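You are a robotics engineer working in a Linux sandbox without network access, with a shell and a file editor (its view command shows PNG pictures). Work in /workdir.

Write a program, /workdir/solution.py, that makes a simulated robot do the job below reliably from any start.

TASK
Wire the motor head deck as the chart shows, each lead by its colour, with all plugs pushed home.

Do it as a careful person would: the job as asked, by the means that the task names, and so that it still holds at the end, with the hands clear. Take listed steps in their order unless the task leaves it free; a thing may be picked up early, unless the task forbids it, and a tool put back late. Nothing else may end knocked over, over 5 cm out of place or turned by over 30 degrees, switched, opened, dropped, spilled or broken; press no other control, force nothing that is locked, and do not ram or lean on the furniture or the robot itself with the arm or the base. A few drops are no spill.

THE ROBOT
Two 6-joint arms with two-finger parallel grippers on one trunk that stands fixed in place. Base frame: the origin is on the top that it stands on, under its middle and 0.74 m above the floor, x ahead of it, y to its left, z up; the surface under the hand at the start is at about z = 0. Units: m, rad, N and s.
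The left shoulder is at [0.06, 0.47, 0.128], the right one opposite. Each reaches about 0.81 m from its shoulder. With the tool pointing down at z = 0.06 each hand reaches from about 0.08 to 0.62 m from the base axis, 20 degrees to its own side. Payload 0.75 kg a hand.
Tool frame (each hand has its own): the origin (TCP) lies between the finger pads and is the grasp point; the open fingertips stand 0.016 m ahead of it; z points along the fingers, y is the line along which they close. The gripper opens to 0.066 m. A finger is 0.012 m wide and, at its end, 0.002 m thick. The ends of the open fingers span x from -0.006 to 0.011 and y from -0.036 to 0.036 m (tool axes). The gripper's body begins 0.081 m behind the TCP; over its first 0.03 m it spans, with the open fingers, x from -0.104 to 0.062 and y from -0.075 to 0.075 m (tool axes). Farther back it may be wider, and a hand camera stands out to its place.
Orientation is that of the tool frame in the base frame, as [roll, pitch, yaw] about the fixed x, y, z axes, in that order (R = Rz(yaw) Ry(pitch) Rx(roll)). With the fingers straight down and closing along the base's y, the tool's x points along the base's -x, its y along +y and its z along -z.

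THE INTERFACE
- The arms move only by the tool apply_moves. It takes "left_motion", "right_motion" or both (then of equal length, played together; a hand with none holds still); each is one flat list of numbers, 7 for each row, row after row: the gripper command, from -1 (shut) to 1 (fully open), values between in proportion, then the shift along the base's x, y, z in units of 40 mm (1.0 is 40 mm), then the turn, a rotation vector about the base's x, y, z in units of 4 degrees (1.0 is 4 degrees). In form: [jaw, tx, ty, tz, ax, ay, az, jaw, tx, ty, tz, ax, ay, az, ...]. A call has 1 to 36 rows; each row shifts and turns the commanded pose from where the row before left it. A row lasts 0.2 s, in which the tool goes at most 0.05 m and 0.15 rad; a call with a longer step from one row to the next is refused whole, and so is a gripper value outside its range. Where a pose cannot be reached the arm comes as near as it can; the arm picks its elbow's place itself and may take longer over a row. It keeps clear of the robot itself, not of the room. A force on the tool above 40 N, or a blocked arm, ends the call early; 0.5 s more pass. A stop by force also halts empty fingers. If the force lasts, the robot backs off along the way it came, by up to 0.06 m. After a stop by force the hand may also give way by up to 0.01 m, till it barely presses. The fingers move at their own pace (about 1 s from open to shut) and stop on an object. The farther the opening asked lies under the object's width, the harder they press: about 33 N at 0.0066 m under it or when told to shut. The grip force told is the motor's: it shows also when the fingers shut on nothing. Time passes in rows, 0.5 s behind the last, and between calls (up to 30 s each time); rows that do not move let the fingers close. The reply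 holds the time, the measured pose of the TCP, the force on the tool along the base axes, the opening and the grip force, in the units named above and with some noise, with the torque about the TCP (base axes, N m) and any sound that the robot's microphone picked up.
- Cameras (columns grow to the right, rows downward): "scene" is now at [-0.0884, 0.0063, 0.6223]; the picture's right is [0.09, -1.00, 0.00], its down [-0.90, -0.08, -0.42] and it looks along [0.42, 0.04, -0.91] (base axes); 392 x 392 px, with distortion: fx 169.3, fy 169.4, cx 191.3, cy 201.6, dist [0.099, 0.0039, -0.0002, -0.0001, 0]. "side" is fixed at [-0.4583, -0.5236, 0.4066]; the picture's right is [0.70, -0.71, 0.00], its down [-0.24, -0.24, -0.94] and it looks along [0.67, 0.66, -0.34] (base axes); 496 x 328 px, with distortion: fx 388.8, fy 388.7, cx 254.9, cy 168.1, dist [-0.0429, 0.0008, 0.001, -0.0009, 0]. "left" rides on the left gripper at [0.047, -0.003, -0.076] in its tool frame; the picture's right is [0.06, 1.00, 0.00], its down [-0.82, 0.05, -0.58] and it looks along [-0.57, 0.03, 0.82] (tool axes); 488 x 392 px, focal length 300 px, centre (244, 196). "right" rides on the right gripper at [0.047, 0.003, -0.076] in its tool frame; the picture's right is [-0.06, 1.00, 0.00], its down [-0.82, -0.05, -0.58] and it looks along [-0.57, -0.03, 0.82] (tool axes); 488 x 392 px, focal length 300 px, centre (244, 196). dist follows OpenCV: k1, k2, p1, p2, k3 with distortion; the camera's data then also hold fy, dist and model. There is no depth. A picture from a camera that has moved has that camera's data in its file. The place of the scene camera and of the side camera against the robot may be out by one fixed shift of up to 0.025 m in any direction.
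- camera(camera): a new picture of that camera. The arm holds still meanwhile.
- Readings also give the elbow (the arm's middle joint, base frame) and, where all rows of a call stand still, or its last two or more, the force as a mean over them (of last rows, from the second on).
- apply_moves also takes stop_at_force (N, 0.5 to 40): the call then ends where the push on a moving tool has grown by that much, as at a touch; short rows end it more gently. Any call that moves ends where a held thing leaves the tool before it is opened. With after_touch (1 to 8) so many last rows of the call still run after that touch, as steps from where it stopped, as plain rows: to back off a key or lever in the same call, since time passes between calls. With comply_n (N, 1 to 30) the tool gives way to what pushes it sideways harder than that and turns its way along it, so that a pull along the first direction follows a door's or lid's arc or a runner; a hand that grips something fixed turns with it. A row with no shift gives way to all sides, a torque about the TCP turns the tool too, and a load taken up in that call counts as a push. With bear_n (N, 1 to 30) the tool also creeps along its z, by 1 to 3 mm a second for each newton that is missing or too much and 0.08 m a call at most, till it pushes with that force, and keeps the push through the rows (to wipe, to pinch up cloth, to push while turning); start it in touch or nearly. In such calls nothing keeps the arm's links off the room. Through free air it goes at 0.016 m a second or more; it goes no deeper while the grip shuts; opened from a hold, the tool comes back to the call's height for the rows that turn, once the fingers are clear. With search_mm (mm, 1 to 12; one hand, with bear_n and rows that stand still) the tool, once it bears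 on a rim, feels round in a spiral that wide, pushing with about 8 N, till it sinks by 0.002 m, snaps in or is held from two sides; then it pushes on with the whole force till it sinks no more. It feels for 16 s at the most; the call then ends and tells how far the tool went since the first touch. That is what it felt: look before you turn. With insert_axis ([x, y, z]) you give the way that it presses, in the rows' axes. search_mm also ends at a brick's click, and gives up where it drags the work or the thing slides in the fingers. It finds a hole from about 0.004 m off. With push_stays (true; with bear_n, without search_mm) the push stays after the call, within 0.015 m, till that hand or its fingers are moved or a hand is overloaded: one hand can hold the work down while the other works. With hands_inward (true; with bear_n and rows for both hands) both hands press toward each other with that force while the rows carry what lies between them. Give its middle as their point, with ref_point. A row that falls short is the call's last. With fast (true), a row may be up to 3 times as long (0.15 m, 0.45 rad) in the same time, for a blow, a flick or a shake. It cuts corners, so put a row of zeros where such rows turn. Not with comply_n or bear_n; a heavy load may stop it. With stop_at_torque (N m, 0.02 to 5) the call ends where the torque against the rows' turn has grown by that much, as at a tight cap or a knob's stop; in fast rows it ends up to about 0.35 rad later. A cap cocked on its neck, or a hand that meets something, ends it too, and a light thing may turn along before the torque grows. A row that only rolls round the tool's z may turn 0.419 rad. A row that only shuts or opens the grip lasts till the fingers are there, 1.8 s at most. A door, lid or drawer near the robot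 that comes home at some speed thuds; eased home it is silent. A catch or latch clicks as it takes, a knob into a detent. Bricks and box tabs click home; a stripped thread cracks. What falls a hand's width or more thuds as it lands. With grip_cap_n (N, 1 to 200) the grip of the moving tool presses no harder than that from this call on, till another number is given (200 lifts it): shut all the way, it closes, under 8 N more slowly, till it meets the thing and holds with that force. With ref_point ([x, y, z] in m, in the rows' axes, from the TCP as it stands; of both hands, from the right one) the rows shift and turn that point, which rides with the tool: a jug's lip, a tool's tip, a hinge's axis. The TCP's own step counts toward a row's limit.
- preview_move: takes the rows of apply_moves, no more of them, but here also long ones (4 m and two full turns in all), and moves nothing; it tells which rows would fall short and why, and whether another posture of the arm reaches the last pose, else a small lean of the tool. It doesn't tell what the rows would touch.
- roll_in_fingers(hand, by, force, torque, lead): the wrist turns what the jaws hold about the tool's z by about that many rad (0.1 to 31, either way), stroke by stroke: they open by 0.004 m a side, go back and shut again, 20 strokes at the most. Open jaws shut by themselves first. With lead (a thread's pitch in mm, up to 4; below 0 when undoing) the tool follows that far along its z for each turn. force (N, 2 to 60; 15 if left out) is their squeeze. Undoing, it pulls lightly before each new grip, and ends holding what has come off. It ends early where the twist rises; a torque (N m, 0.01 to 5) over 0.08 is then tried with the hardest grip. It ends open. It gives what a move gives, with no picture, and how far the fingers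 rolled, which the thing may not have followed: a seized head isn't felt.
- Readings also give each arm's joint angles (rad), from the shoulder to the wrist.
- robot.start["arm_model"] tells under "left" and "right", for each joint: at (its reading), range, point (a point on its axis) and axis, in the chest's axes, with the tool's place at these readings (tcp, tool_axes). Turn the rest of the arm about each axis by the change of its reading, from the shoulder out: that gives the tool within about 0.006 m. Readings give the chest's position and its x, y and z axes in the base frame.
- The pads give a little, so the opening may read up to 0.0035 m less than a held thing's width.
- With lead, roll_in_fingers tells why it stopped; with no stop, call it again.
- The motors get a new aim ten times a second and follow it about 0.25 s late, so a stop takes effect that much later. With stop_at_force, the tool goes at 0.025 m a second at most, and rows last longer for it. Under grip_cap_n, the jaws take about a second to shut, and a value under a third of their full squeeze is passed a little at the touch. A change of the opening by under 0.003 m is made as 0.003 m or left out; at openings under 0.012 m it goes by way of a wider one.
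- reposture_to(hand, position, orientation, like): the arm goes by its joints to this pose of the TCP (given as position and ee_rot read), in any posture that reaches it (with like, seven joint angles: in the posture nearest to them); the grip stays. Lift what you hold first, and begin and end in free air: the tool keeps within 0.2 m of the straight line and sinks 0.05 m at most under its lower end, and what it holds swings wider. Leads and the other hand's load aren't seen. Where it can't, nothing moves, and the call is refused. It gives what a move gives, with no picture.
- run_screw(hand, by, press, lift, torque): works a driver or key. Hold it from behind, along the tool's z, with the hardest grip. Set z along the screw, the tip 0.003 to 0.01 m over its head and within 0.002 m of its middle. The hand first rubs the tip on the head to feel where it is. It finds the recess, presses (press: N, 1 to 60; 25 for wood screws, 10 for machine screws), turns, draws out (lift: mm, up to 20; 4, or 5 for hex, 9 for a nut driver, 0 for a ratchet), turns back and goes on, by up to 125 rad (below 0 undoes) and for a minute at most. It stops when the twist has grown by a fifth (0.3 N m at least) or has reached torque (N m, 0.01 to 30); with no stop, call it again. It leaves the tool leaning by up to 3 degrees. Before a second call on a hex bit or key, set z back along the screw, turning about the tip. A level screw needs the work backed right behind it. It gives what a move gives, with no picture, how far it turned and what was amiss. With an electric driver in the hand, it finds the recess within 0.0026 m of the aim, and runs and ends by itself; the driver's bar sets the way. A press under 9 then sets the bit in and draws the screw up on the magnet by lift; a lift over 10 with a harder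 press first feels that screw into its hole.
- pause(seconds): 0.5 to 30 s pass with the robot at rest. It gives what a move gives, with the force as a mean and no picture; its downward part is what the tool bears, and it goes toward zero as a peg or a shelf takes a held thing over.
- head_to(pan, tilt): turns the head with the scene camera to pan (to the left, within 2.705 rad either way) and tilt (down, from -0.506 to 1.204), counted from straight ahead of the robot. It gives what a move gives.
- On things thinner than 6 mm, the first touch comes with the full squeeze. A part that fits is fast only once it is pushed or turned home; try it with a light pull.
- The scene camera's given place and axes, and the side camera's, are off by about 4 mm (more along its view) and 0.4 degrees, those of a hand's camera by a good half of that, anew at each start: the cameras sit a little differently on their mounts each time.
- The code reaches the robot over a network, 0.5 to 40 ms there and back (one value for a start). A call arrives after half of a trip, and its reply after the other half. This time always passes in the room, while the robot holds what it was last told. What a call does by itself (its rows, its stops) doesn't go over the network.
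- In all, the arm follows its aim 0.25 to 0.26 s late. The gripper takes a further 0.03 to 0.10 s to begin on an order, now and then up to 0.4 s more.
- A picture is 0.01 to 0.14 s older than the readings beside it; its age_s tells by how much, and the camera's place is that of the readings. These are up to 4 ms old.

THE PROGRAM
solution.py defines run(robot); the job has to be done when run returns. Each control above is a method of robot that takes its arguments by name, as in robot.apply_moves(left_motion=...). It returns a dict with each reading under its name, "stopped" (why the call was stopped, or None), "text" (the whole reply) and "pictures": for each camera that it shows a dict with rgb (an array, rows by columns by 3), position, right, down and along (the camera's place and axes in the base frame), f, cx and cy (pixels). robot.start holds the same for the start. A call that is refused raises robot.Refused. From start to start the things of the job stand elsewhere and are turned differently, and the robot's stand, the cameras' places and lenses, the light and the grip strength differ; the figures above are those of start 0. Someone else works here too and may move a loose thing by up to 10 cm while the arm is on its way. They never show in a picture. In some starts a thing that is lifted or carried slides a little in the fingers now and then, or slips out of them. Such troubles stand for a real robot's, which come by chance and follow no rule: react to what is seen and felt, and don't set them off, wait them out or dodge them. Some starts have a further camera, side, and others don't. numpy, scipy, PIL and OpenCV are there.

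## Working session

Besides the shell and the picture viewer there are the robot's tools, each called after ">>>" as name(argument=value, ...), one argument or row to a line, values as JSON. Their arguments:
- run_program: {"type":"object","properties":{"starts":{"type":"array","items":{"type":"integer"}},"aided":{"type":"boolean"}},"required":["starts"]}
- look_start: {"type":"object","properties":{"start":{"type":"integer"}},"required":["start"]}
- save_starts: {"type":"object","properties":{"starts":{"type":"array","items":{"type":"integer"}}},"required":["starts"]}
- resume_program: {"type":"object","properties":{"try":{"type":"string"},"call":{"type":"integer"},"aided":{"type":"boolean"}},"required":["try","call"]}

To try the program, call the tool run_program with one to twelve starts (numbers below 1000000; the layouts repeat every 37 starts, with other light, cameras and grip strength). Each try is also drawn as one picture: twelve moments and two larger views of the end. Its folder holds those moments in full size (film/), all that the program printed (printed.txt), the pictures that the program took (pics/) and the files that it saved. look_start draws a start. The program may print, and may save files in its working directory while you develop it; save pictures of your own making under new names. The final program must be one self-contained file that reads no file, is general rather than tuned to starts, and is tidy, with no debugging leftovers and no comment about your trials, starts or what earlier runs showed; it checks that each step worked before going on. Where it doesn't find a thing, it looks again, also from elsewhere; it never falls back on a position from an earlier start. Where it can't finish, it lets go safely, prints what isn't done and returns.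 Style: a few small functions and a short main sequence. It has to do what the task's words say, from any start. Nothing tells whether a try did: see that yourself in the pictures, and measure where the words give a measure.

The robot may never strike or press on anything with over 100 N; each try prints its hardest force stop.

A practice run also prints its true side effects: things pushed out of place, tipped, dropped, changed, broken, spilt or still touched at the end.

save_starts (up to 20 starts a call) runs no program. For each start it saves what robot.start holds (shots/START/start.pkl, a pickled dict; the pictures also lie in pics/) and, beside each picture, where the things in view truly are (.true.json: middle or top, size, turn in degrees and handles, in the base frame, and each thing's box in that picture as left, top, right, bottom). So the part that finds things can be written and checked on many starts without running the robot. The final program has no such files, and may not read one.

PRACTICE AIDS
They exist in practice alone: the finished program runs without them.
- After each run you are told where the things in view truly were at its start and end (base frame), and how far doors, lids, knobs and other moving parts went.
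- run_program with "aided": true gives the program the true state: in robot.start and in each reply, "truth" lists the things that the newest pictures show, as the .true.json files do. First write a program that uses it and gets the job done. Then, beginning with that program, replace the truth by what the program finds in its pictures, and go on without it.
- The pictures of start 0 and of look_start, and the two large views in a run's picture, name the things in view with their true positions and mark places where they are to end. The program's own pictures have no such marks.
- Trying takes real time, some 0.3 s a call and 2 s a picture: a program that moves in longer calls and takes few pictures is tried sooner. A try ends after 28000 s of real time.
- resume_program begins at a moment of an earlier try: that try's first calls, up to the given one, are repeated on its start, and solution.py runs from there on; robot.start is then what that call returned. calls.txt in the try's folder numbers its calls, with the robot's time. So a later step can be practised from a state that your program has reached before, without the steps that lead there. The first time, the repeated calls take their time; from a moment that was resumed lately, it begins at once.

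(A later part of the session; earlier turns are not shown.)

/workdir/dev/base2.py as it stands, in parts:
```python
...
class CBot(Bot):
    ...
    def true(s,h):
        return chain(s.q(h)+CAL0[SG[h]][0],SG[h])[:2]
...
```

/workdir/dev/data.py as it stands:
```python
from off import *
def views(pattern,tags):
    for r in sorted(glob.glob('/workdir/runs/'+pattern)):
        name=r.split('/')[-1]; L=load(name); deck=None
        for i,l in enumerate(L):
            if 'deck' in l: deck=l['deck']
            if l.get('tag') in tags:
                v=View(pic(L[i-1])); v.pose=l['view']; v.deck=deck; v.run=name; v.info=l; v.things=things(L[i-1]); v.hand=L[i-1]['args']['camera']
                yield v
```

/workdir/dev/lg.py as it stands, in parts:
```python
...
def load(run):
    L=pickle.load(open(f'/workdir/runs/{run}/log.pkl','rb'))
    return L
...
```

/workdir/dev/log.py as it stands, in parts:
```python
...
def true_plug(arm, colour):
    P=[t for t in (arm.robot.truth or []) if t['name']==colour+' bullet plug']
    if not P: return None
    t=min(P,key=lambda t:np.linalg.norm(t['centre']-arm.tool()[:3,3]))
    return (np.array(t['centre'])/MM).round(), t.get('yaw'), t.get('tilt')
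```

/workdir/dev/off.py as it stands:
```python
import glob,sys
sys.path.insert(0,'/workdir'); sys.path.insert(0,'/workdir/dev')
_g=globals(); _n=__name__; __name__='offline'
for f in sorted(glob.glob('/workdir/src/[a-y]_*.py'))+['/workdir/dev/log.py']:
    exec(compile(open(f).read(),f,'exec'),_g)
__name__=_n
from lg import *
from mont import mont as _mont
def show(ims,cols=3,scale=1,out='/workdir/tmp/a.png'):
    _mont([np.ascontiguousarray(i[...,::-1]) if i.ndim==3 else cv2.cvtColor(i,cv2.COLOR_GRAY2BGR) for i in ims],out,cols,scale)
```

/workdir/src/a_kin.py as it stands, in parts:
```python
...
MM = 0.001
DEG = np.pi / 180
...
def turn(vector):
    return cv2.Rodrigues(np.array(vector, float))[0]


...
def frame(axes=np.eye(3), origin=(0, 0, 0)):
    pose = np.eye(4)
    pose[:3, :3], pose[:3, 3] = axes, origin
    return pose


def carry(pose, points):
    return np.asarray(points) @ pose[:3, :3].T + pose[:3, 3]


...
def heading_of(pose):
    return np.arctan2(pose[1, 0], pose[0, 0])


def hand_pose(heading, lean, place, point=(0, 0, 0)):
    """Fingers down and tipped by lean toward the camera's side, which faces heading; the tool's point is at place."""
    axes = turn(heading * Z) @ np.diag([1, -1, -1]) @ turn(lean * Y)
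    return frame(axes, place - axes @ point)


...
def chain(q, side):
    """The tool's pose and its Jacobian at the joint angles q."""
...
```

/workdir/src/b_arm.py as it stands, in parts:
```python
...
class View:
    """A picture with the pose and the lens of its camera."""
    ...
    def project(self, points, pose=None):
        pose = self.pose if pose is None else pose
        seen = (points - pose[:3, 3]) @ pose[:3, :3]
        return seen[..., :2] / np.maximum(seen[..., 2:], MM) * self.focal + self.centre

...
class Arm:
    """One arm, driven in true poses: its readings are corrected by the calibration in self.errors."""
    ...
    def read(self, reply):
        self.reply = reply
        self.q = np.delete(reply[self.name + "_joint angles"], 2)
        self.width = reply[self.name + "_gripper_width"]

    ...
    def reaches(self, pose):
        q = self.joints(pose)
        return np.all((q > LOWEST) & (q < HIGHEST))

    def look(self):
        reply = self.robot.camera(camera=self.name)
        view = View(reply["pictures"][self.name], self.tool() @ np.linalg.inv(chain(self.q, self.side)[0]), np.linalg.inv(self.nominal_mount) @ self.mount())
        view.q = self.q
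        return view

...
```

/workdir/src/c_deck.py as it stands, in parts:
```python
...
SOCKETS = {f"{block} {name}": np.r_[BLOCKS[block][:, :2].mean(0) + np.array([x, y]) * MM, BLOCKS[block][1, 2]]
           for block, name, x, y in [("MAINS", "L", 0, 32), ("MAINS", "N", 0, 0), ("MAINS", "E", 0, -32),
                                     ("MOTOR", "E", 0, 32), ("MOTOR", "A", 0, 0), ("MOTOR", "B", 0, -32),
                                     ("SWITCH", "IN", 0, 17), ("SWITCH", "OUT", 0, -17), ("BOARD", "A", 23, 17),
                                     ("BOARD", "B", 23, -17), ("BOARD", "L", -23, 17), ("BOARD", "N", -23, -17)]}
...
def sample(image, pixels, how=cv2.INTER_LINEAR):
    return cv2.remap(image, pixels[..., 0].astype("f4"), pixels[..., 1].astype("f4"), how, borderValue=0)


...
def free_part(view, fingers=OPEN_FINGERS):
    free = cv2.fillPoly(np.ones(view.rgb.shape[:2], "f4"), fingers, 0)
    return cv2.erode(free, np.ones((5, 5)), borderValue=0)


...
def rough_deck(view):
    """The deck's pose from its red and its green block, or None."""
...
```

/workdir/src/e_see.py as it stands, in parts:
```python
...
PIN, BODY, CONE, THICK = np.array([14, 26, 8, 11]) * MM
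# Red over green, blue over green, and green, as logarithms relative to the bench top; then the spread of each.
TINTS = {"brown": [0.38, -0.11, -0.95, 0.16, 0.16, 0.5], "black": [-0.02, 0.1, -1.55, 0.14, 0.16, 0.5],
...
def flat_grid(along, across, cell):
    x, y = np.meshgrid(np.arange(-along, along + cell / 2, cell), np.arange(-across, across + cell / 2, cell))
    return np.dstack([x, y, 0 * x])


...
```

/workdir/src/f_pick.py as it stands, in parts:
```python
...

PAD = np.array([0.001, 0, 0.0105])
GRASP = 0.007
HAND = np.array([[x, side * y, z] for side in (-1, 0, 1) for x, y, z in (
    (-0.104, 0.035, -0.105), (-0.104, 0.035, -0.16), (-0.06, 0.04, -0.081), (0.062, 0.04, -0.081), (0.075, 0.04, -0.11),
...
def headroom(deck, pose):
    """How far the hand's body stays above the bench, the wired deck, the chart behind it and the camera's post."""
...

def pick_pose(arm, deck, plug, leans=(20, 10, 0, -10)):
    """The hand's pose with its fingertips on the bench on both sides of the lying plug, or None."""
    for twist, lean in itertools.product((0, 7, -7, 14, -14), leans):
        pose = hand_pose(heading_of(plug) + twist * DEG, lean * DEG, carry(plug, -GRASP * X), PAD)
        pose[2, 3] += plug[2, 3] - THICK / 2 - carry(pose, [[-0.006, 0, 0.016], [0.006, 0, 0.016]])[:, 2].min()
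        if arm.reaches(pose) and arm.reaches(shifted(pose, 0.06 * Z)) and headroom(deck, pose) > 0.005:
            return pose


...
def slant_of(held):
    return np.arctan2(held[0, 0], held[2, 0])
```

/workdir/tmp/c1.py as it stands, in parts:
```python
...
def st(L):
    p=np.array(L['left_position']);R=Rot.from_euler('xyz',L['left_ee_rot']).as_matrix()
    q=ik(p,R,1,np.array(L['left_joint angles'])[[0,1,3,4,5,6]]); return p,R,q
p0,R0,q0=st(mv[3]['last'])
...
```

```bash
cd /workdir && for r in runs/017_start1 runs/017_start84; do grep -v calib $r/notes.txt | sed 's/array//g'; done
```

```text
  65.7 #42 blue hover 0.94 [ 1.06 -0.53] 0.0
  69.7 #46 down [ 0.42 -0.05  0.  ]
  72.2 #49 held 0.0099 [30.75  0.   23.34] 70.27311075606598 (([238., 365.,  49.]), -55.0, 90)
  78.7 #53 swing end [-17.08   4.25  -5.68] [-6.0, 19.4, 0.0]
  84.8 #57   lean -1.7191893931972984 0.0099 (([281., 342.,  57.]), -136.0, 61)
  86.2 #59   lean -27.59048818577193 0.0099 (([286., 339.,  55.]), -136.0, 36)
  92.8 #64 no pose brown
 100.2 #72 green hover 0.9 [-0.89  1.14] 0.0
 104.2 #76 down [ 0.26  2.65 -0.44]
 106.5 #79 held 0.0099 [28.27  0.   29.  ] 59.71025222347014 (([292., 466.,  49.]), -126.0, 90)
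 115.4 #84 swing end [-9.83  3.43 -0.3 ] [-5.8, 15.5, 0.7]
 121.3 #88   lean -1.1314531973084063 0.0099 (([284., 342.,  56.]), -134.0, 44)
 122.7 #90   lean -27.922488346033628 0.0099 (([287., 335.,  53.]), -135.0, 17)
 137.0 #102 white hover 0.87 [0.9  1.31] -2.0000000000000027
 140.5 #106 down [ 1.09  0.73 -0.25]
 143.0 #109 held 0.0099 [31.75  0.   23.27] 70.3482517810087 None
 151.3 #115 swing end [-6.35 -5.68  0.56] [-5.7, -18.7, 1.4]
 157.0 #119   lean -1.1073029730947306 0.0099 None
 158.6 #121   lean -28.08563028111605 0.0099 None
 167.6 #128 red hover 0.9 [ 1.01 -1.68] 0.0
 170.3 #131 down [-0.25 -0.51  2.77]
 172.8 #134 held 0.0099 [36.03  0.   12.91] 90.56609986496663 (([ 246., -207.,   46.]), -58.0, 90)
 180.9 #139 swing end [-12.36  -7.28  -4.88] [-7.3, -21.7, 1.1]
 186.6 #143   lean -0.9318807366051461 0.0099 (([ 285., -146.,   55.]), -46.0, 59)
 188.2 #145   lean -28.228039248054365 0.0099 (([ 288., -138.,   53.]), -44.0, 32)
 198.3 #152 black hover 0.76 [0.29 0.18] 0.0
 201.5 #155 down [-1.02  1.   -0.6 ]
 204.0 #158 held 0.0099 [30.86  0.   30.68] 59.98461918675791 (([162., -78.,  45.]), -114.0, 90)
 211.7 #164 swing end [-4.87 -4.94 -2.26] [-3.9, -13.4, 0.4]
 217.4 #168   lean -0.7817508504397956 0.0099 (([ 285., -149.,   51.]), -46.0, 37)
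 219.0 #170   lean -28.011355062648526 0.0099 (([ 291., -134.,   52.]), -44.0, 10)
  64.3 #42 blue hover 0.94 [1.98 1.  ] 0.0
  67.8 #46 down [ 0.36 -0.08 -0.42]
  70.0 #49 held 0.0099 [31.84  0.   23.05] 70.05089551707671 (([198., 218.,  49.]), -88.0, 90)
  77.0 #53 swing end [-0.51  1.73 -0.39] [-1.9, 10.7, 2.2]
  82.7 #57   lean -2.526731237054525 0.0099 (([238., 190.,  52.]), -135.0, 23)
  84.3 #59   lean -28.13637284239635 0.0099 (([245., 186.,  52.]), -135.0, 2)
  93.8 #66 brown hover 0.92 [0.13 0.47] 0.0
  96.5 #69 down [ 1.76 -1.85 -0.24]
  98.7 #72 held 0.0099 [32.89  0.   10.06] 89.77931548377333 (([313., 145.,  45.]), -103.0, 90)
 105.5 #76 swing end [-20.3    2.66 -10.75] [-9.9, 31.0, 2.7]
 111.2 #80   lean -2.075802418021488 0.0099 (([233., 194.,  59.]), -136.0, 76)
 113.0 #82   lean -28.22270690844743 0.0099 (([239., 192.,  56.]), -136.0, 50)
 124.5 #91 green hover 0.95 [-1.02 -0.75] 6.000000000000008
 126.5 #93 down [ 1.21 -0.7  -1.76]
 128.7 #96 held 0.0099 [29.31  0.   27.21] 60.08132946996603 (([255., 376.,  48.]), -97.0, 90)
 136.4 #100 swing end [-1.62  3.    0.01] [-2.3, 10.4, 1.2]
 142.1 #104   lean -2.354282400366401 0.0099 (([237., 190.,  52.]), -135.0, 26)
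 143.6 #106   lean -28.04711369440314 0.0099 (([245., 185.,  52.]), -136.0, 1)
 156.4 #116 white hover 0.85 [1.55 2.39] -6.000000000000008
 159.8 #120 down [ 2.57 -0.57  0.09]
 162.2 #123 held 0.0099 [29.29  0.   22.92] 69.40335294953144 None
 170.6 #128 swing end [-12.54  -3.9   -4.2 ] [-6.5, -20.5, 1.9]
 176.5 #132   lean -2.1024719321652565 0.0099 None
 177.9 #134   lean -27.75718848539564 0.0099 None
 188.9 #143 red hover 0.88 [0.74 0.84] 0.0
 192.3 #147 down [0.7  1.49 0.35]
 194.8 #150 held 0.0099 [33.91  0.   10.89] 89.92075455532459 (([ 195., -359.,   49.]), -106.0, 90)
 201.3 #154 swing end [9.3  0.6  2.13] [-1.4, -2.5, -0.7]
 207.0 #158   lean -1.6874131162152164 0.0099 (([ 232., -296.,   61.]), -46.0, 88)
 208.6 #160   lean -27.811532537124393 0.0099 (([ 234., -296.,   56.]), -45.0, 62)
 217.9 #167 black hover 0.88 [0.69 2.  ] 0.0
 221.0 #170 down [-0.03  0.78 -0.59]
 223.3 #173 held 0.0099 [30.14  0.   29.26] 60.02666912404831 (([ 129., -276.,   48.]), -66.0, 90)
 230.6 #177 swing end [-4.14 -3.4   0.02] [-2.8, -12.5, 1.6]
 236.3 #181   lean -1.8627496518918991 0.0099 (([ 235., -296.,   53.]), -46.0, 34)
 237.7 #183   lean -28.026986945599077 0.0099 (([ 239., -287.,   51.]), -44.0, 8)
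```

```bash
cd /workdir && python3 - <<'E'
import sys; sys.path.insert(0,'/workdir/dev')
from data import *
ims=[]
for run in ('017_start1','017_start84'):
  n=0
  for v in views(run,['held','at rim','swung','pivoted']):
    im=np.ascontiguousarray(v.rgb[0:230,184:304]); cv2.putText(im,v.info['tag'],(2,12),0,0.45,(255,0,255)); 
    if v.info['tag']=='held': n+=1
    if (run[-1]=='1' and n in (1,3,5)) or (run[-1]=='4' and n in (1,2,5)): ims.append(im)
show(ims,10,1.2)
E
```

```text
(no output)
```

View /workdir/tmp/a.png

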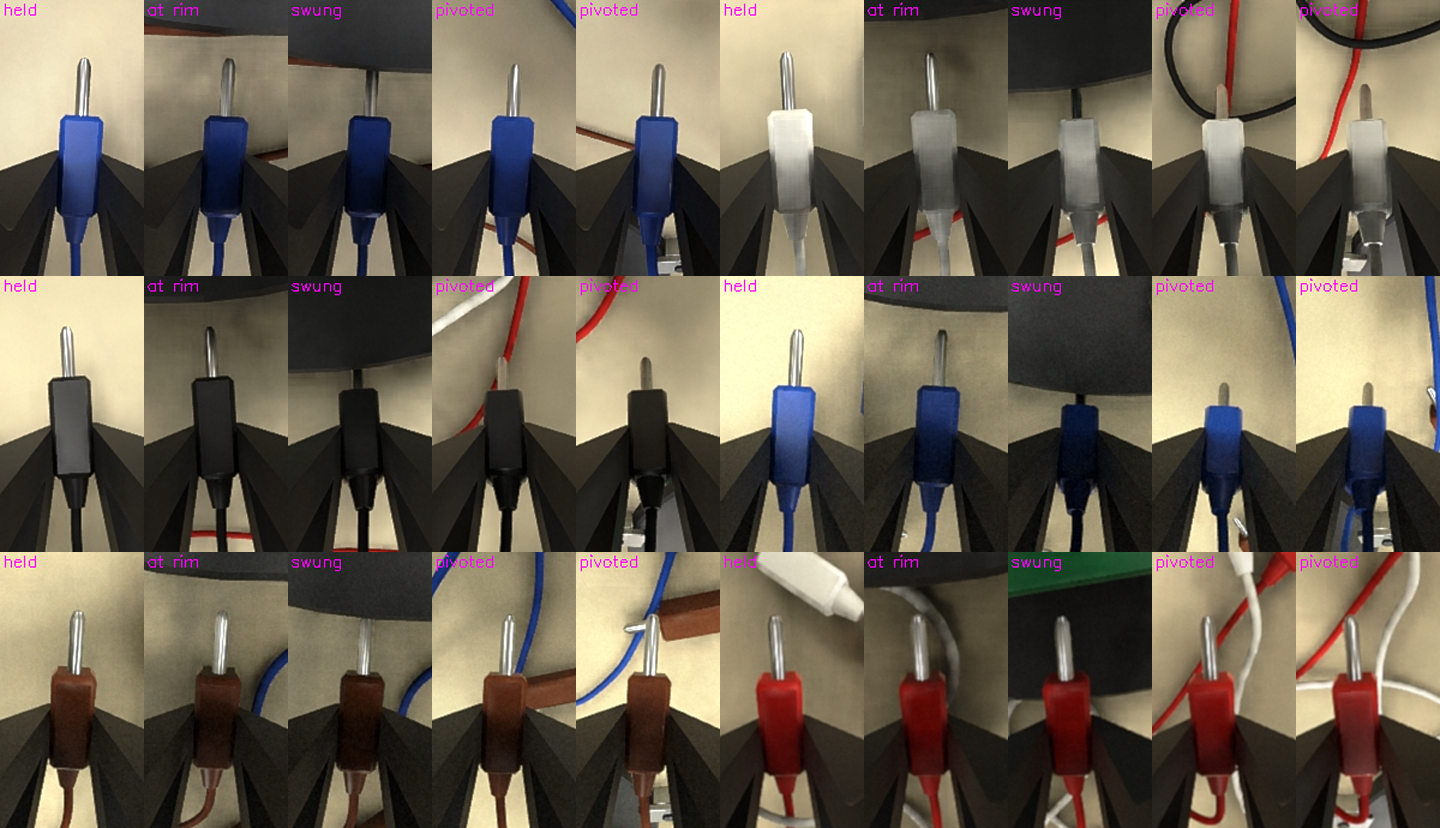

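```bash
cd /workdir && cat >> src/e_see.py <<'E'


def held_outline():
    """Points on a held plug's edges, measured from where it is gripped, with their weights: first its long edges, then its cross edges."""
    def line(start, end, count, weight):
        return np.c_[np.linspace(start, end, count) * MM + GRASP * X, np.full(count, weight / count)]

    sides = [line((x0, s * y0, z), (x1, s * y1, z), 6, weight) for s in (-1, 1) for x0, y0, x1, y1, z, weight in (
        (11, 5.5, 2, 5.5, 4.5, 1), (20, 1.85, 25, 1.85, 0, 0.5), (-16, 3, -20, 2.2, 0, 0.3))]
    across = [line((12.7, -4, 5.2), (12.7, 4, 5.2), 6, 1.5), line((-12.7, -4, 5.2), (-12.7, 4, 5.2), 6, 0.7), line((26.9, -0.6, 0), (26.9, 0.6, 0), 2, 0.7)]
    return np.concatenate(sides), np.concatenate(across)


def held_pose(slant, shift):
    """Pose in the tool's axes of a plug's tip, x along the plug, when it is slanted and shifted from the middle of the pads."""
    axes = turn((np.pi / 2 - slant) * -Y) @ np.diag([1, -1, -1])
    return frame(axes, PAD + axes @ (shift + (GRASP + BODY / 2 + PIN) * X))


def see_held(arm, view, slants):
    """How well a plug's outline fits between the fingers, and its pose there."""
    light, maps = np.log(cv2.GaussianBlur(view.rgb.astype("f4"), (0, 0), 0.8) + 12), []
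    for way, size in (((1, 0), (1, 9)), ((0, 1), (9, 1))):
        slope = np.linalg.norm(cv2.Sobel(light, -1, *way, scale=0.125), axis=2)
        maps.append(slope / (cv2.dilate(slope, np.ones(size)) + 0.03))
    camera, best = np.linalg.inv(arm.tool()) @ view.pose, (0, 0, np.zeros(3))
    for cell, reach in ((0.7, (10, 4, 6)), (0.2, (4, 3, 5))):
        shifts, fits = best[2] + np.array(list(itertools.product(*(np.arange(-n, n + 1) for n in reach)))) * cell * MM, []
        for slant in slants:
            axes = held_pose(slant, 0 * X)[:3, :3]
            score = sum(sample(edges, view.project(PAD + (shifts[:, None] + part[:, :3]) @ axes.T, camera)) @ part[:, 3] for edges, part in zip(maps, held_outline()))
            score -= ((shifts / [0.012, 0.012, 0.006]) ** 2).sum(1)
            fits.append((score.max(), slant, shifts[score.argmax()]))
        best = max(fits, key=lambda fit: fit[0])
        slants = best[1] + np.arange(-4, 4.1, 1) * DEG
    see_held.shift = best[2]
    return best[0], held_pose(*best[1:])
E
python3 - <<'E'
s=open('/workdir/src/f_pick.py').read()
s=s.replace('''PAD = np.array([0.001, 0, 0.0105])
GRASP = 0.007
''','')
open('/workdir/src/f_pick.py','w').write(s)
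s=open('/workdir/src/e_see.py').read()
s=s.replace('''# Red over''','''PAD = np.array([0, 0, 0.0115])
GRASP = 0.007
# Red over''')
open('/workdir/src/e_see.py','w').write(s)
E
cat > dev/t2.py <<'E'
from data import *
import time
class A:
    def __init__(s,T): s.T=T
    def tool(s): return s.T
ims=[];E=[];t0=time.time()
for v in views(sys.argv[1],sys.argv[2].split(',')):
    T=v.info['tool']; col=v.info['colour']
    P=[t for t in v.things if t['name']==col+' bullet plug']
    lean=np.arcsin(T[2,0])/DEG; tb=np.nan
    if P:
        t=min(P,key=lambda t:np.linalg.norm(t['centre']-T[:3,3]))
        if lean>-15 or t['tilt']>12: tb=t['tilt']-lean
    s,h=see_held(A(T),v,np.arange(10,97,3)*DEG)
    b=slant_of(h)/DEG; E.append((tb,b-tb,s,*see_held.shift/MM))
    im=cv2.resize(v.rgb[20:220,194:294],None,fx=2,fy=2,interpolation=cv2.INTER_CUBIC)
    for part in held_outline():
        for p in v.project(carry(T@h,part[:,:3]-(GRASP+0.027)*X)): cv2.circle(im,tuple(((p-[194,20]+0.5)*2-0.5).round().astype(int)),1,(255,0,255),-1)
    cv2.putText(im,'%.1f b%.0f t%.0f'%(s,b,tb),(2,14),0,0.55,(255,0,255),2); ims.append((abs(b-tb) if tb==tb else 3,im))
E=np.array(E); print((time.time()-t0)/len(E)); np.set_printoptions(precision=1)
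E=E[np.argsort(E[:,0])]
if len(sys.argv)>3: print(E)
k=E[:,0]<50; print('err',np.percentile(E[k,1],[0,10,50,90,100]),'score',np.percentile(E[:,2],[0,10,50]),'shift',E[k,3:].mean(0),E[k,3:].std(0))
show([i for _,i in sorted(ims,key=lambda x:-x[0])][:16],8,0.9)
E
cd dev; python3 t2.py '017*' pivoted v
```

```text
0.25825112516229803
[[ 19.7  -5.7   4.2   0.1  -0.5  -1.5]
 [ 25.5  -5.5   4.8  -0.8   0.   -1.5]
 [ 26.1  -7.1   4.2  -3.4  -0.4  -1.5]
 [ 28.4  -6.4   4.6  -2.4   0.5  -1.1]
 [ 35.9  -5.9   4.2   0.5   0.   -0.8]
 [ 37.8  -6.8   4.5   2.    0.4  -1. ]
 [ 38.3  -6.3   4.8  -0.8   0.7  -1. ]
 [ 42.   -7.    4.5  -1.4  -0.7  -0.2]
 [ 42.    4.    5.   -0.7   0.2  -1.6]
 [ 42.5  -5.5   5.    0.8   0.2  -1. ]
 [ 42.6   1.4   4.5  -1.9  -0.2  -2. ]
 [ 43.6  -7.6   4.6  -1.1   0.7  -0.6]
 [ 43.7   1.3   4.5  -0.9   0.5  -2.5]
 [ 44.9   1.1   4.8  -0.9   1.4  -0.8]
 [ 45.1  -8.1   4.3  -0.9   0.7  -0.1]
 [ 59.9   1.1   4.9   1.    0.   -1.8]
 [ 60.2 -10.2   4.6   1.7   0.5  -1. ]
 [ 61.1  -7.1   4.8   0.7  -0.5  -0.9]
 [ 61.5 -12.5   4.8  -0.2  -0.5   0.9]
 [ 62.7  -1.7   4.4  -1.4   0.7  -0.9]
 [ 63.6 -32.6   4.6   0.5   0.7   0.4]
 [ 78.1 -61.1   4.2   1.9   0.7   0.5]
 [ 78.2  -1.2   4.6  -2.3   0.5  -1.8]
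 [ 89.4 -70.4   4.   -3.6   0.7  -1.1]
 [ 89.6  -4.6   4.9  -0.9  -0.2  -2. ]
 [ 89.7  -5.7   4.3   0.    0.7  -3.8]
 [ 89.7 -26.7   4.5  -0.2  -0.2   1.7]
 [ 89.8 -18.8   4.7   1.2   0.2  -0.6]
 [ 90.  -19.    4.    0.    0.7   0.5]
 [  nan   nan   4.2  -2.1  -0.5  -1.9]
 [  nan   nan   4.6   2.7   0.   -0.1]
 [  nan   nan   4.7  -1.7   0.   -0.1]
 [  nan   nan   4.2  -2.8  -0.2  -0.3]
 [  nan   nan   4.5  -1.9   0.2  -0.2]
 [  nan   nan   4.4  -0.1   0.9  -0.9]
 [  nan   nan   3.8  -1.1   0.2  -0.6]
 [  nan   nan   5.    2.    0.2  -1.5]
 [  nan   nan   4.6   0.    0.   -3.5]
 [  nan   nan   4.3  -0.1  -0.7   0.3]
 [  nan   nan   4.5  -2.    0.2   0.3]
 [  nan   nan   4.2  -1.4   0.5  -1.2]
 [  nan   nan   3.8  -0.7  -0.7  -1.5]
 [  nan   nan   4.   -2.5   0.2   0.6]
 [  nan   nan   4.8  -0.5   0.7  -2.7]]
err [-8.1 -7.4 -5.9  1.4  4. ] score [3.8 4.1 4.5] shift [-0.8  0.2 -1.1] [1.3 0.5 0.6]
```

View /workdir/tmp/a.png

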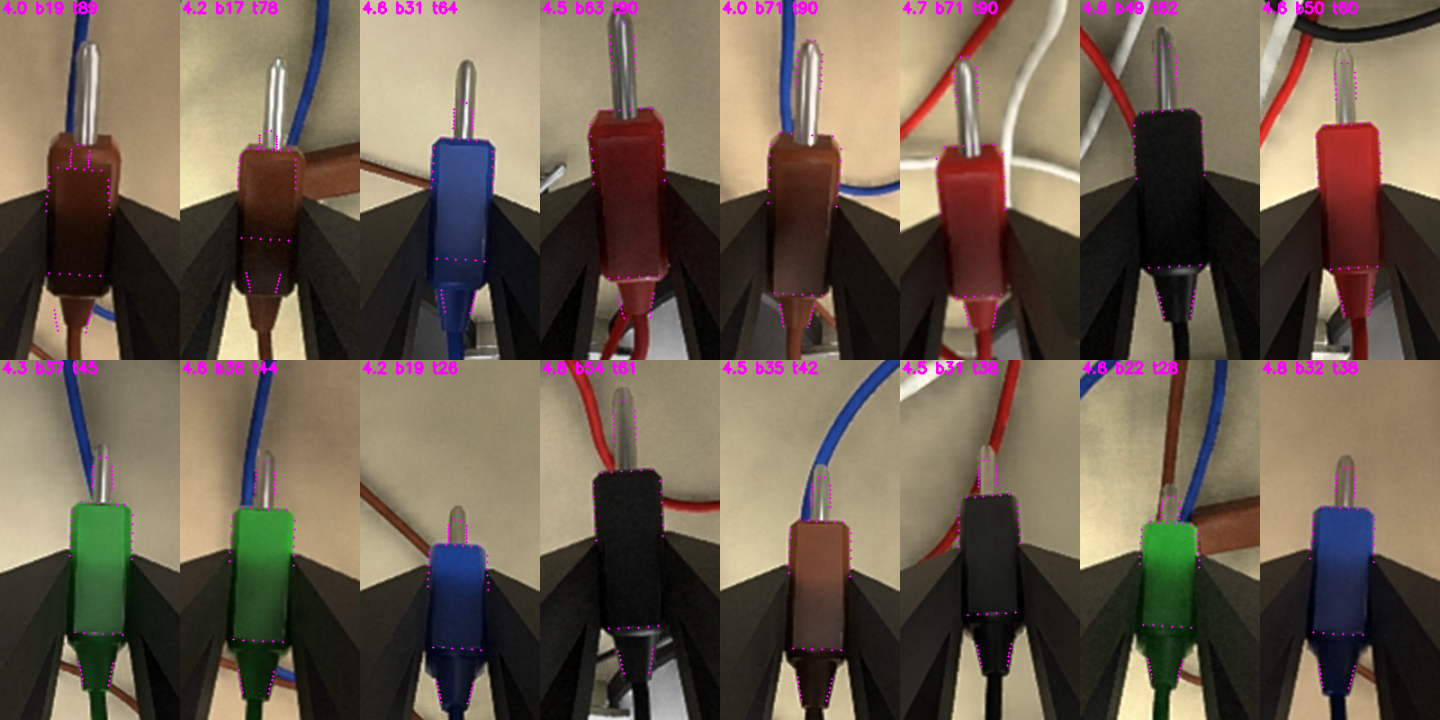

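```bash
cd /workdir && python3 - <<'E'
import sys; sys.path.insert(0,'/workdir/dev')
from data import *
ims=[]
for v in views('017_start84',['held','pivoted']):
    if v.info['colour'] in ('blue','green'):
        g=(255*(v.rgb[30:220,209:279]/255.)**0.6).astype('u1')
        ims.append(cv2.resize(g,None,fx=3.4,fy=3.4,interpolation=cv2.INTER_CUBIC))
show(ims,6,1)
E
```

```text
(no output)
```

View /workdir/tmp/a.png

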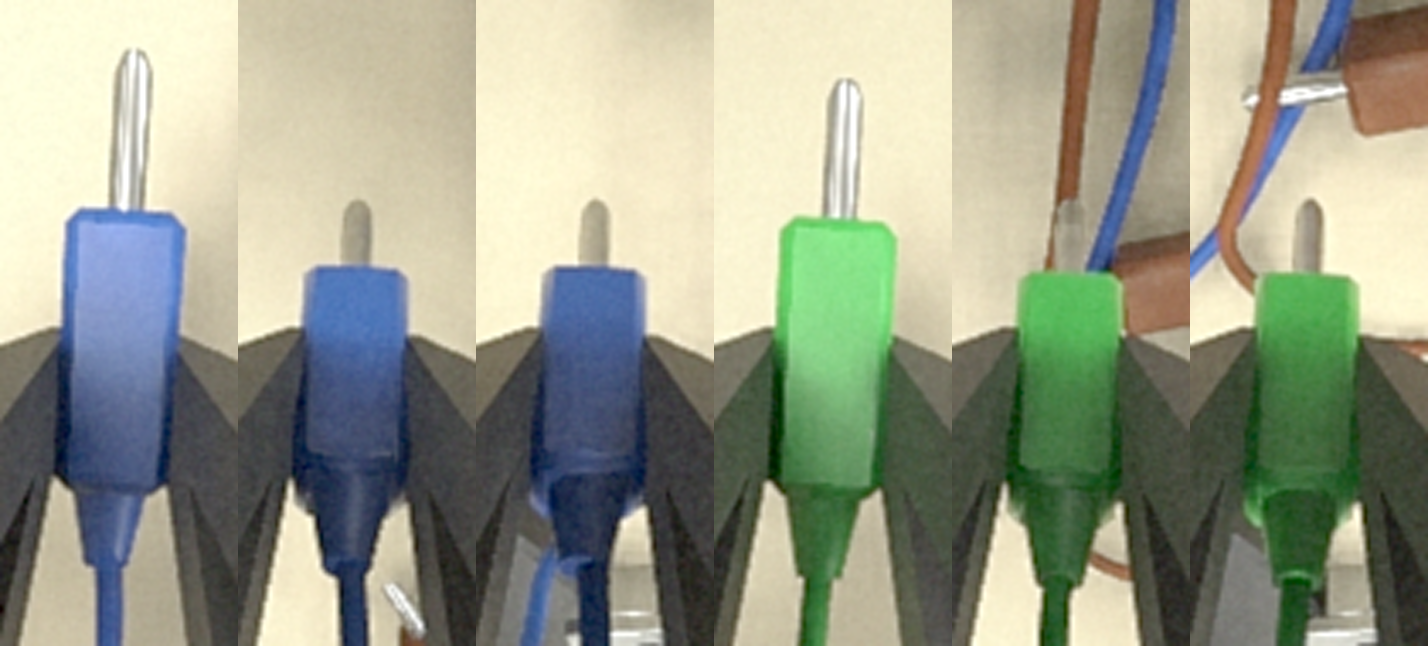

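```bash
cd /workdir && python3 - <<'E'
s=open('/workdir/src/e_see.py').read()
i=s.index('    sides = [line('); j=s.index('    return np.concatenate(sides)')
s=s[:i]+'''    sides = [line((x0, s * y0, z), (x1, s * y1, z), 6, weight) for s in (-1, 1) for x0, y0, x1, y1, z, weight in (
        (11, 5.5, 3, 5.5, 4.3, 1), (20, 1.85, 24, 1.85, 0, 0.5), (-16, 3.4, -20, 2.6, 0, 0.3))]
    across = [line((x, -y, z), (x, y, z), 6, weight) for x, y, z, weight in (
        (13, 4, 4.3, 1.5), (-11.8, 4, 5.5, 0.25), (-13, 4, 4.3, 0.25), (27, 0.7, 0.3, 1.2))]
'''+s[j:]
open('/workdir/src/e_see.py','w').write(s)
E
cd dev; python3 t2.py '017*' pivoted v | head -31;  python3 t2.py '017*' pivoted | tail -1
```

```text
0.3402141820300709
[[ 19.7  -0.7   4.8   1.3  -0.5  -3.2]
 [ 25.5   0.5   5.1  -0.3   0.   -2.9]
 [ 26.1   0.9   4.5  -2.9   0.   -3.2]
 [ 28.4  -8.4   4.9  -1.7   0.5  -0.8]
 [ 35.9   3.1   4.3   0.3  -0.2  -2.5]
 [ 37.8   1.2   4.6   1.5   0.3  -2. ]
 [ 38.3   0.7   5.   -0.1   0.7  -3.2]
 [ 42.    1.    4.9  -1.4  -0.5  -1.2]
 [ 42.    1.    5.2  -0.8   0.2  -0.1]
 [ 42.5   1.5   5.3  -0.3   0.   -0.3]
 [ 42.6   0.4   5.1  -1.7  -0.2  -2. ]
 [ 43.6 -15.6   4.9   0.9   0.7  -0.4]
 [ 43.7   0.3   5.   -0.3   0.5  -3.1]
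 [ 44.9   0.1   5.2   0.1   1.2  -2.2]
 [ 45.1  -3.1   4.5  -0.7   0.9  -1. ]
 [ 59.9   1.1   5.    1.2   0.   -2.9]
 [ 60.2   6.8   5.    1.4   0.5  -4. ]
 [ 61.1   0.9   5.1   0.3  -0.5  -1. ]
 [ 61.5   0.5   5.1   0.2  -0.3  -1.8]
 [ 62.7  -2.7   4.6  -1.2   0.7  -2.2]
 [ 63.6 -17.6   5.1  -0.6   0.9  -1.1]
 [ 78.1 -62.1   4.2   2.4   0.7   1.1]
 [ 78.2   0.8   4.9  -2.6   0.5  -1.3]
 [ 89.4 -73.4   4.5  -2.7   0.7  -0.4]
 [ 89.6  -1.6   5.1  -0.9  -0.2  -1.5]
 [ 89.7  -2.7   4.7   0.    0.7  -3.1]
 [ 89.7 -14.7   4.7  -1.4  -0.2  -0.6]
 [ 89.8 -19.8   4.9   0.9   0.2   0.4]
 [ 90.  -75.    4.4  -0.6   1.4   0. ]
 [  nan   nan   4.4  -0.4  -0.5  -1.4]
err [-15.6  -6.3   0.5   1.4   3.1] score [4.1 4.3 4.9] shift [-0.4  0.2 -1.9] [1.2 0.5 1.1]
```

```bash
cd /workdir && python3 - <<'E'
s=open('/workdir/src/e_see.py').read()
i=s.index('def see_held'); j=s.index('    camera, best = ')
s=s[:i]+'''def edge_maps(view):
    """How clearly an upright and a level edge runs through each pixel."""
    light, maps = np.log(cv2.GaussianBlur(view.rgb.astype("f4"), (0, 0), 0.8) + 12), []
    for way, size in (((1, 0), (1, 9)), ((0, 1), (9, 1))):
        slope = np.linalg.norm(cv2.Sobel(light, -1, *way, scale=0.125), axis=2)
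        maps.append(slope / (cv2.dilate(slope, np.ones(size)) + 0.03))
    return maps


def see_held(views, slants):
    """How well a plug's outline fits between the fingers in all these pictures, and its pose there."""
    view, maps = views[0], np.mean(np.sqrt([edge_maps(view) for view in views]), axis=0) ** 2
'''+s[j:].replace("np.linalg.inv(arm.tool()) @ view.pose","np.linalg.inv(view.tool) @ view.pose")
s=s.replace("PAD = np.array([0, 0, 0.0115])","PAD = np.array([-0.001, 0, 0.0115])")
open('/workdir/src/e_see.py','w').write(s)
s=open('/workdir/src/b_arm.py').read()
s=s.replace("        view.q = self.q\n","        view.q, view.tool = self.q, self.tool()\n")
open('/workdir/src/b_arm.py','w').write(s)
s=open('/workdir/dev/data.py').read()
s=s.replace("v.pose=l['view'];","v.pose=l['view']; v.tool=l.get('tool');")
open('/workdir/dev/data.py','w').write(s)
s=open('/workdir/src/f_pick.py').read()
s=s.replace("leans=(20, 10, 0, -10)","leans=(30, 22, 15, 8, 0, -10)")
open('/workdir/src/f_pick.py','w').write(s)
E
cat > dev/lay.py <<'E'
from off import *
import json
class Rb: pass
def layout(s):
    st=pickle.load(open(f'/workdir/shots/{s}/start.pkl','rb')); r=Rb(); r.start=st
    arms=[Arm(r,'left',1),Arm(r,'right',-1)]; deck=rough_deck(View(st['pictures']['scene']))
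    d=json.load(open(f'/workdir/shots/{s}/pics/000_scene.true.json')); d=d['things'] if isinstance(d,dict) else d
    plugs=[(t['name'].split()[0],frame(turn(((t['yaw']-180)%180+90)*DEG*Z),t['centre'])) for t in d if 'plug' in t['name']]
    return arms,deck,plugs
E
cat > dev/t3.py <<'E'
from lay import *
from collections import Counter
W={'brown':('MAINS L','SWITCH IN'),'black':('SWITCH OUT','BOARD L'),'blue':('MAINS N','BOARD N'),'green':('MAINS E','MOTOR E'),'red':('BOARD A','MOTOR A'),'white':('BOARD B','MOTOR B')}
C=Counter()
for s in range(24):
    arms,deck,plugs=layout(s); out=[]
    for col,p in plugs:
        arm=arms[int(p[1,3]<deck[1,3])]; T=pick_pose(arm,deck,p)
        k=None if T is None else round(np.arcsin(T[2,0])/DEG); C[k]+=1
        if k is None: print(s,col,carry(np.linalg.inv(deck),p[:3,3]),heading_of(p)/DEG)
    for col,ss in W.items():
        arm=arms[col in ('black','red','white')]
        for n in ss:
            S=carry(deck,SOCKETS[n]); to=np.arctan2(*(arm.shoulder-S)[1::-1]); res='-'
            for b in (24,28,32,36,40,44,48,52):
                tip=held_pose(b*DEG,0*X)[:3,3]
                ok=[d for d in range(-90,91,15) if all(arm.reaches(hand_pose(to+d*DEG,-b*DEG,S+h*Z,tip)) for h in (-0.014,0.06)) and headroom(deck,hand_pose(to+d*DEG,-b*DEG,S-0.014*Z,tip))>0]
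                if ok: res='%d:%d'%(b,len(ok)); break
            out.append('%-6s'%res)
    print('%2d'%s,*out)
print(C)
E
cd dev; python3 t3.py
```

```text
 0 24:13  24:9   24:6   24:13  24:13  24:13  24:13  24:13  24:13  24:5   24:13  24:9  
 1 24:13  24:13  24:9   24:11  24:13  24:13  24:13  24:13  24:9   40:3   24:11  32:3  
 2 24:13  24:13  24:13  24:13  24:13  24:7   24:13  24:13  24:13  24:5   24:13  24:9  
 3 24:13  24:10  24:13  24:13  24:13  24:1   24:13  24:13  24:13  24:13  24:13  24:13 
 4 24:10  32:1   24:2   24:13  24:8   24:7   24:7   24:13  24:13  24:13  24:13  24:13 
 5 24:13  24:13  24:13  24:13  24:13  24:7   24:13  24:13  24:13  24:5   24:13  24:9  
 6 24:13  24:13  24:13  24:13  24:13  24:7   24:13  24:13  24:13  24:7   24:13  24:9  
 7 24:13  24:13  24:13  24:13  24:13  24:7   24:13  24:13  24:13  24:7   24:13  24:9  
 8 24:13  24:13  24:13  24:13  24:13  24:7   24:13  24:13  24:13  24:5   24:13  24:9  
 9 24:13  24:8   24:8   24:13  24:13  24:9   24:13  24:13  24:13  24:9   24:13  24:13 
10 24:13  24:11  24:13  24:13  24:13  24:3   24:13  24:13  24:13  24:13  24:13  24:13 
11 24:13  24:13  24:9   24:9   24:13  24:13  24:13  24:13  24:7   44:3   24:11  36:3  
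12 24:13  24:13  24:13  24:13  24:13  28:3   24:13  24:13  24:13  24:13  24:13  24:13 
13 24:13  24:13  24:13  24:13  24:13  24:3   24:13  24:13  24:13  24:11  24:13  24:13 
14 24:13  24:13  24:13  24:13  24:13  24:11  24:13  24:13  24:13  24:5   24:13  24:9  
15 24:11  36:2   36:3   24:11  24:9   24:6   24:8   24:13  24:13  24:13  24:13  24:13 
16 24:13  24:13  24:9   24:9   24:13  24:13  24:13  24:13  24:7   44:3   24:11  36:3  
17 24:13  24:13  24:12  24:13  24:13  24:13  24:13  24:13  24:13  24:3   24:13  24:7  
18 24:13  24:13  24:13  24:13  24:13  24:1   24:13  24:13  24:13  24:13  24:13  24:13 
19 24:13  24:13  24:13  24:13  24:13  24:5   24:13  24:13  24:13  24:7   24:13  24:9  
20 24:13  24:13  24:13  24:13  24:13  24:13  24:13  24:13  24:13  24:5   24:13  24:7  
21 24:13  24:8   24:7   24:13  24:13  24:11  24:13  24:13  24:13  24:11  24:13  24:13 
22 24:13  24:13  24:13  24:13  24:13  24:5   24:13  24:13  24:13  24:7   24:13  24:11 
23 24:13  24:13  24:13  24:13  24:13  24:7   24:13  24:13  24:13  24:5   24:13  24:9  
Counter({30: 186, 22: 22, 15: 22, 8: 8, 0: 1, -10: 1})
```

```bash
cd /workdir && python3 - <<'E'
import sys; sys.path.insert(0,'/workdir/dev')
from data import *
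acc=[]
for run in ('016_start2','016_start44'):
    L=load(run); d=[l for l in L if 'deck' in l][0]; st=pickle.load(open('/workdir/shots/2/start.pkl','rb'))
    ims=[];ms=[]
    for l in L[:40]:
        if l.get('call')=='camera' and l['args']['camera']!='scene':
            h=l['args']['camera']; v=View(pic(l)); k=int(h=='right'); side=1-2*k; q=None
            q=last[h]; e=d['errors'][k]
            v.pose=chain(q+e[:6],side)[0]@np.linalg.inv(chain(q,side)[0])@v.given@frame(turn(e[6:9]),e[9:])
            px=v.project(carry(d['deck'],flat_grid(0.2,0.2,0.0007)+[0,0,0.022]))
            im=sample(v.rgb,px).astype('f4'); im[sample(free_part(v),px)<1]=np.nan; ims.append(im)
        elif 'call' in l and 'left_joint angles' in l['reply']: last={h:np.delete(l['reply'][h+'_joint angles'],2) for h in ('left','right')}
    im=np.nan_to_num(np.nanmedian(ims,0)).astype('u1'); im=np.ascontiguousarray(im.transpose(1,0,2)[::-1,::-1])
    for a in range(0,360,10):
        p=lambda r:tuple((286-np.array([np.sin(a*DEG),np.cos(a*DEG)])*r/0.0007).astype(int))
        cv2.line(im,p(0.178),p(0.185),(255,0,255))
        if a%30==0: cv2.putText(im,str(a),p(0.193),0,0.35,(255,0,255))
    acc.append(im)
show(acc,2,1)
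from lay import *
r=[]
for s in range(24):
    arms,deck,plugs=layout(s)
    r+=[(round(np.linalg.norm((carry(p,-GRASP*X)-deck[:3,3])[:2])/MM-148),s,c) for c,p in plugs]
print(sorted(r)[:20])
E
```

```text
[(19, 17, 'brown'), (22, 22, 'black'), (24, 15, 'black'), (25, 20, 'brown'), (26, 18, 'black'), (27, 7, 'brown'), (27, 17, 'black'), (28, 1, 'brown'), (32, 0, 'black'), (32, 7, 'black'), (32, 12, 'brown'), (34, 11, 'black'), (38, 18, 'brown'), (40, 0, 'brown'), (40, 12, 'black'), (40, 12, 'black'), (42, 14, 'brown'), (42, 19, 'brown'), (42, 21, 'brown'), (47, 14, 'red')]<stdin>:15: RuntimeWarning: All-NaN slice encountered
```

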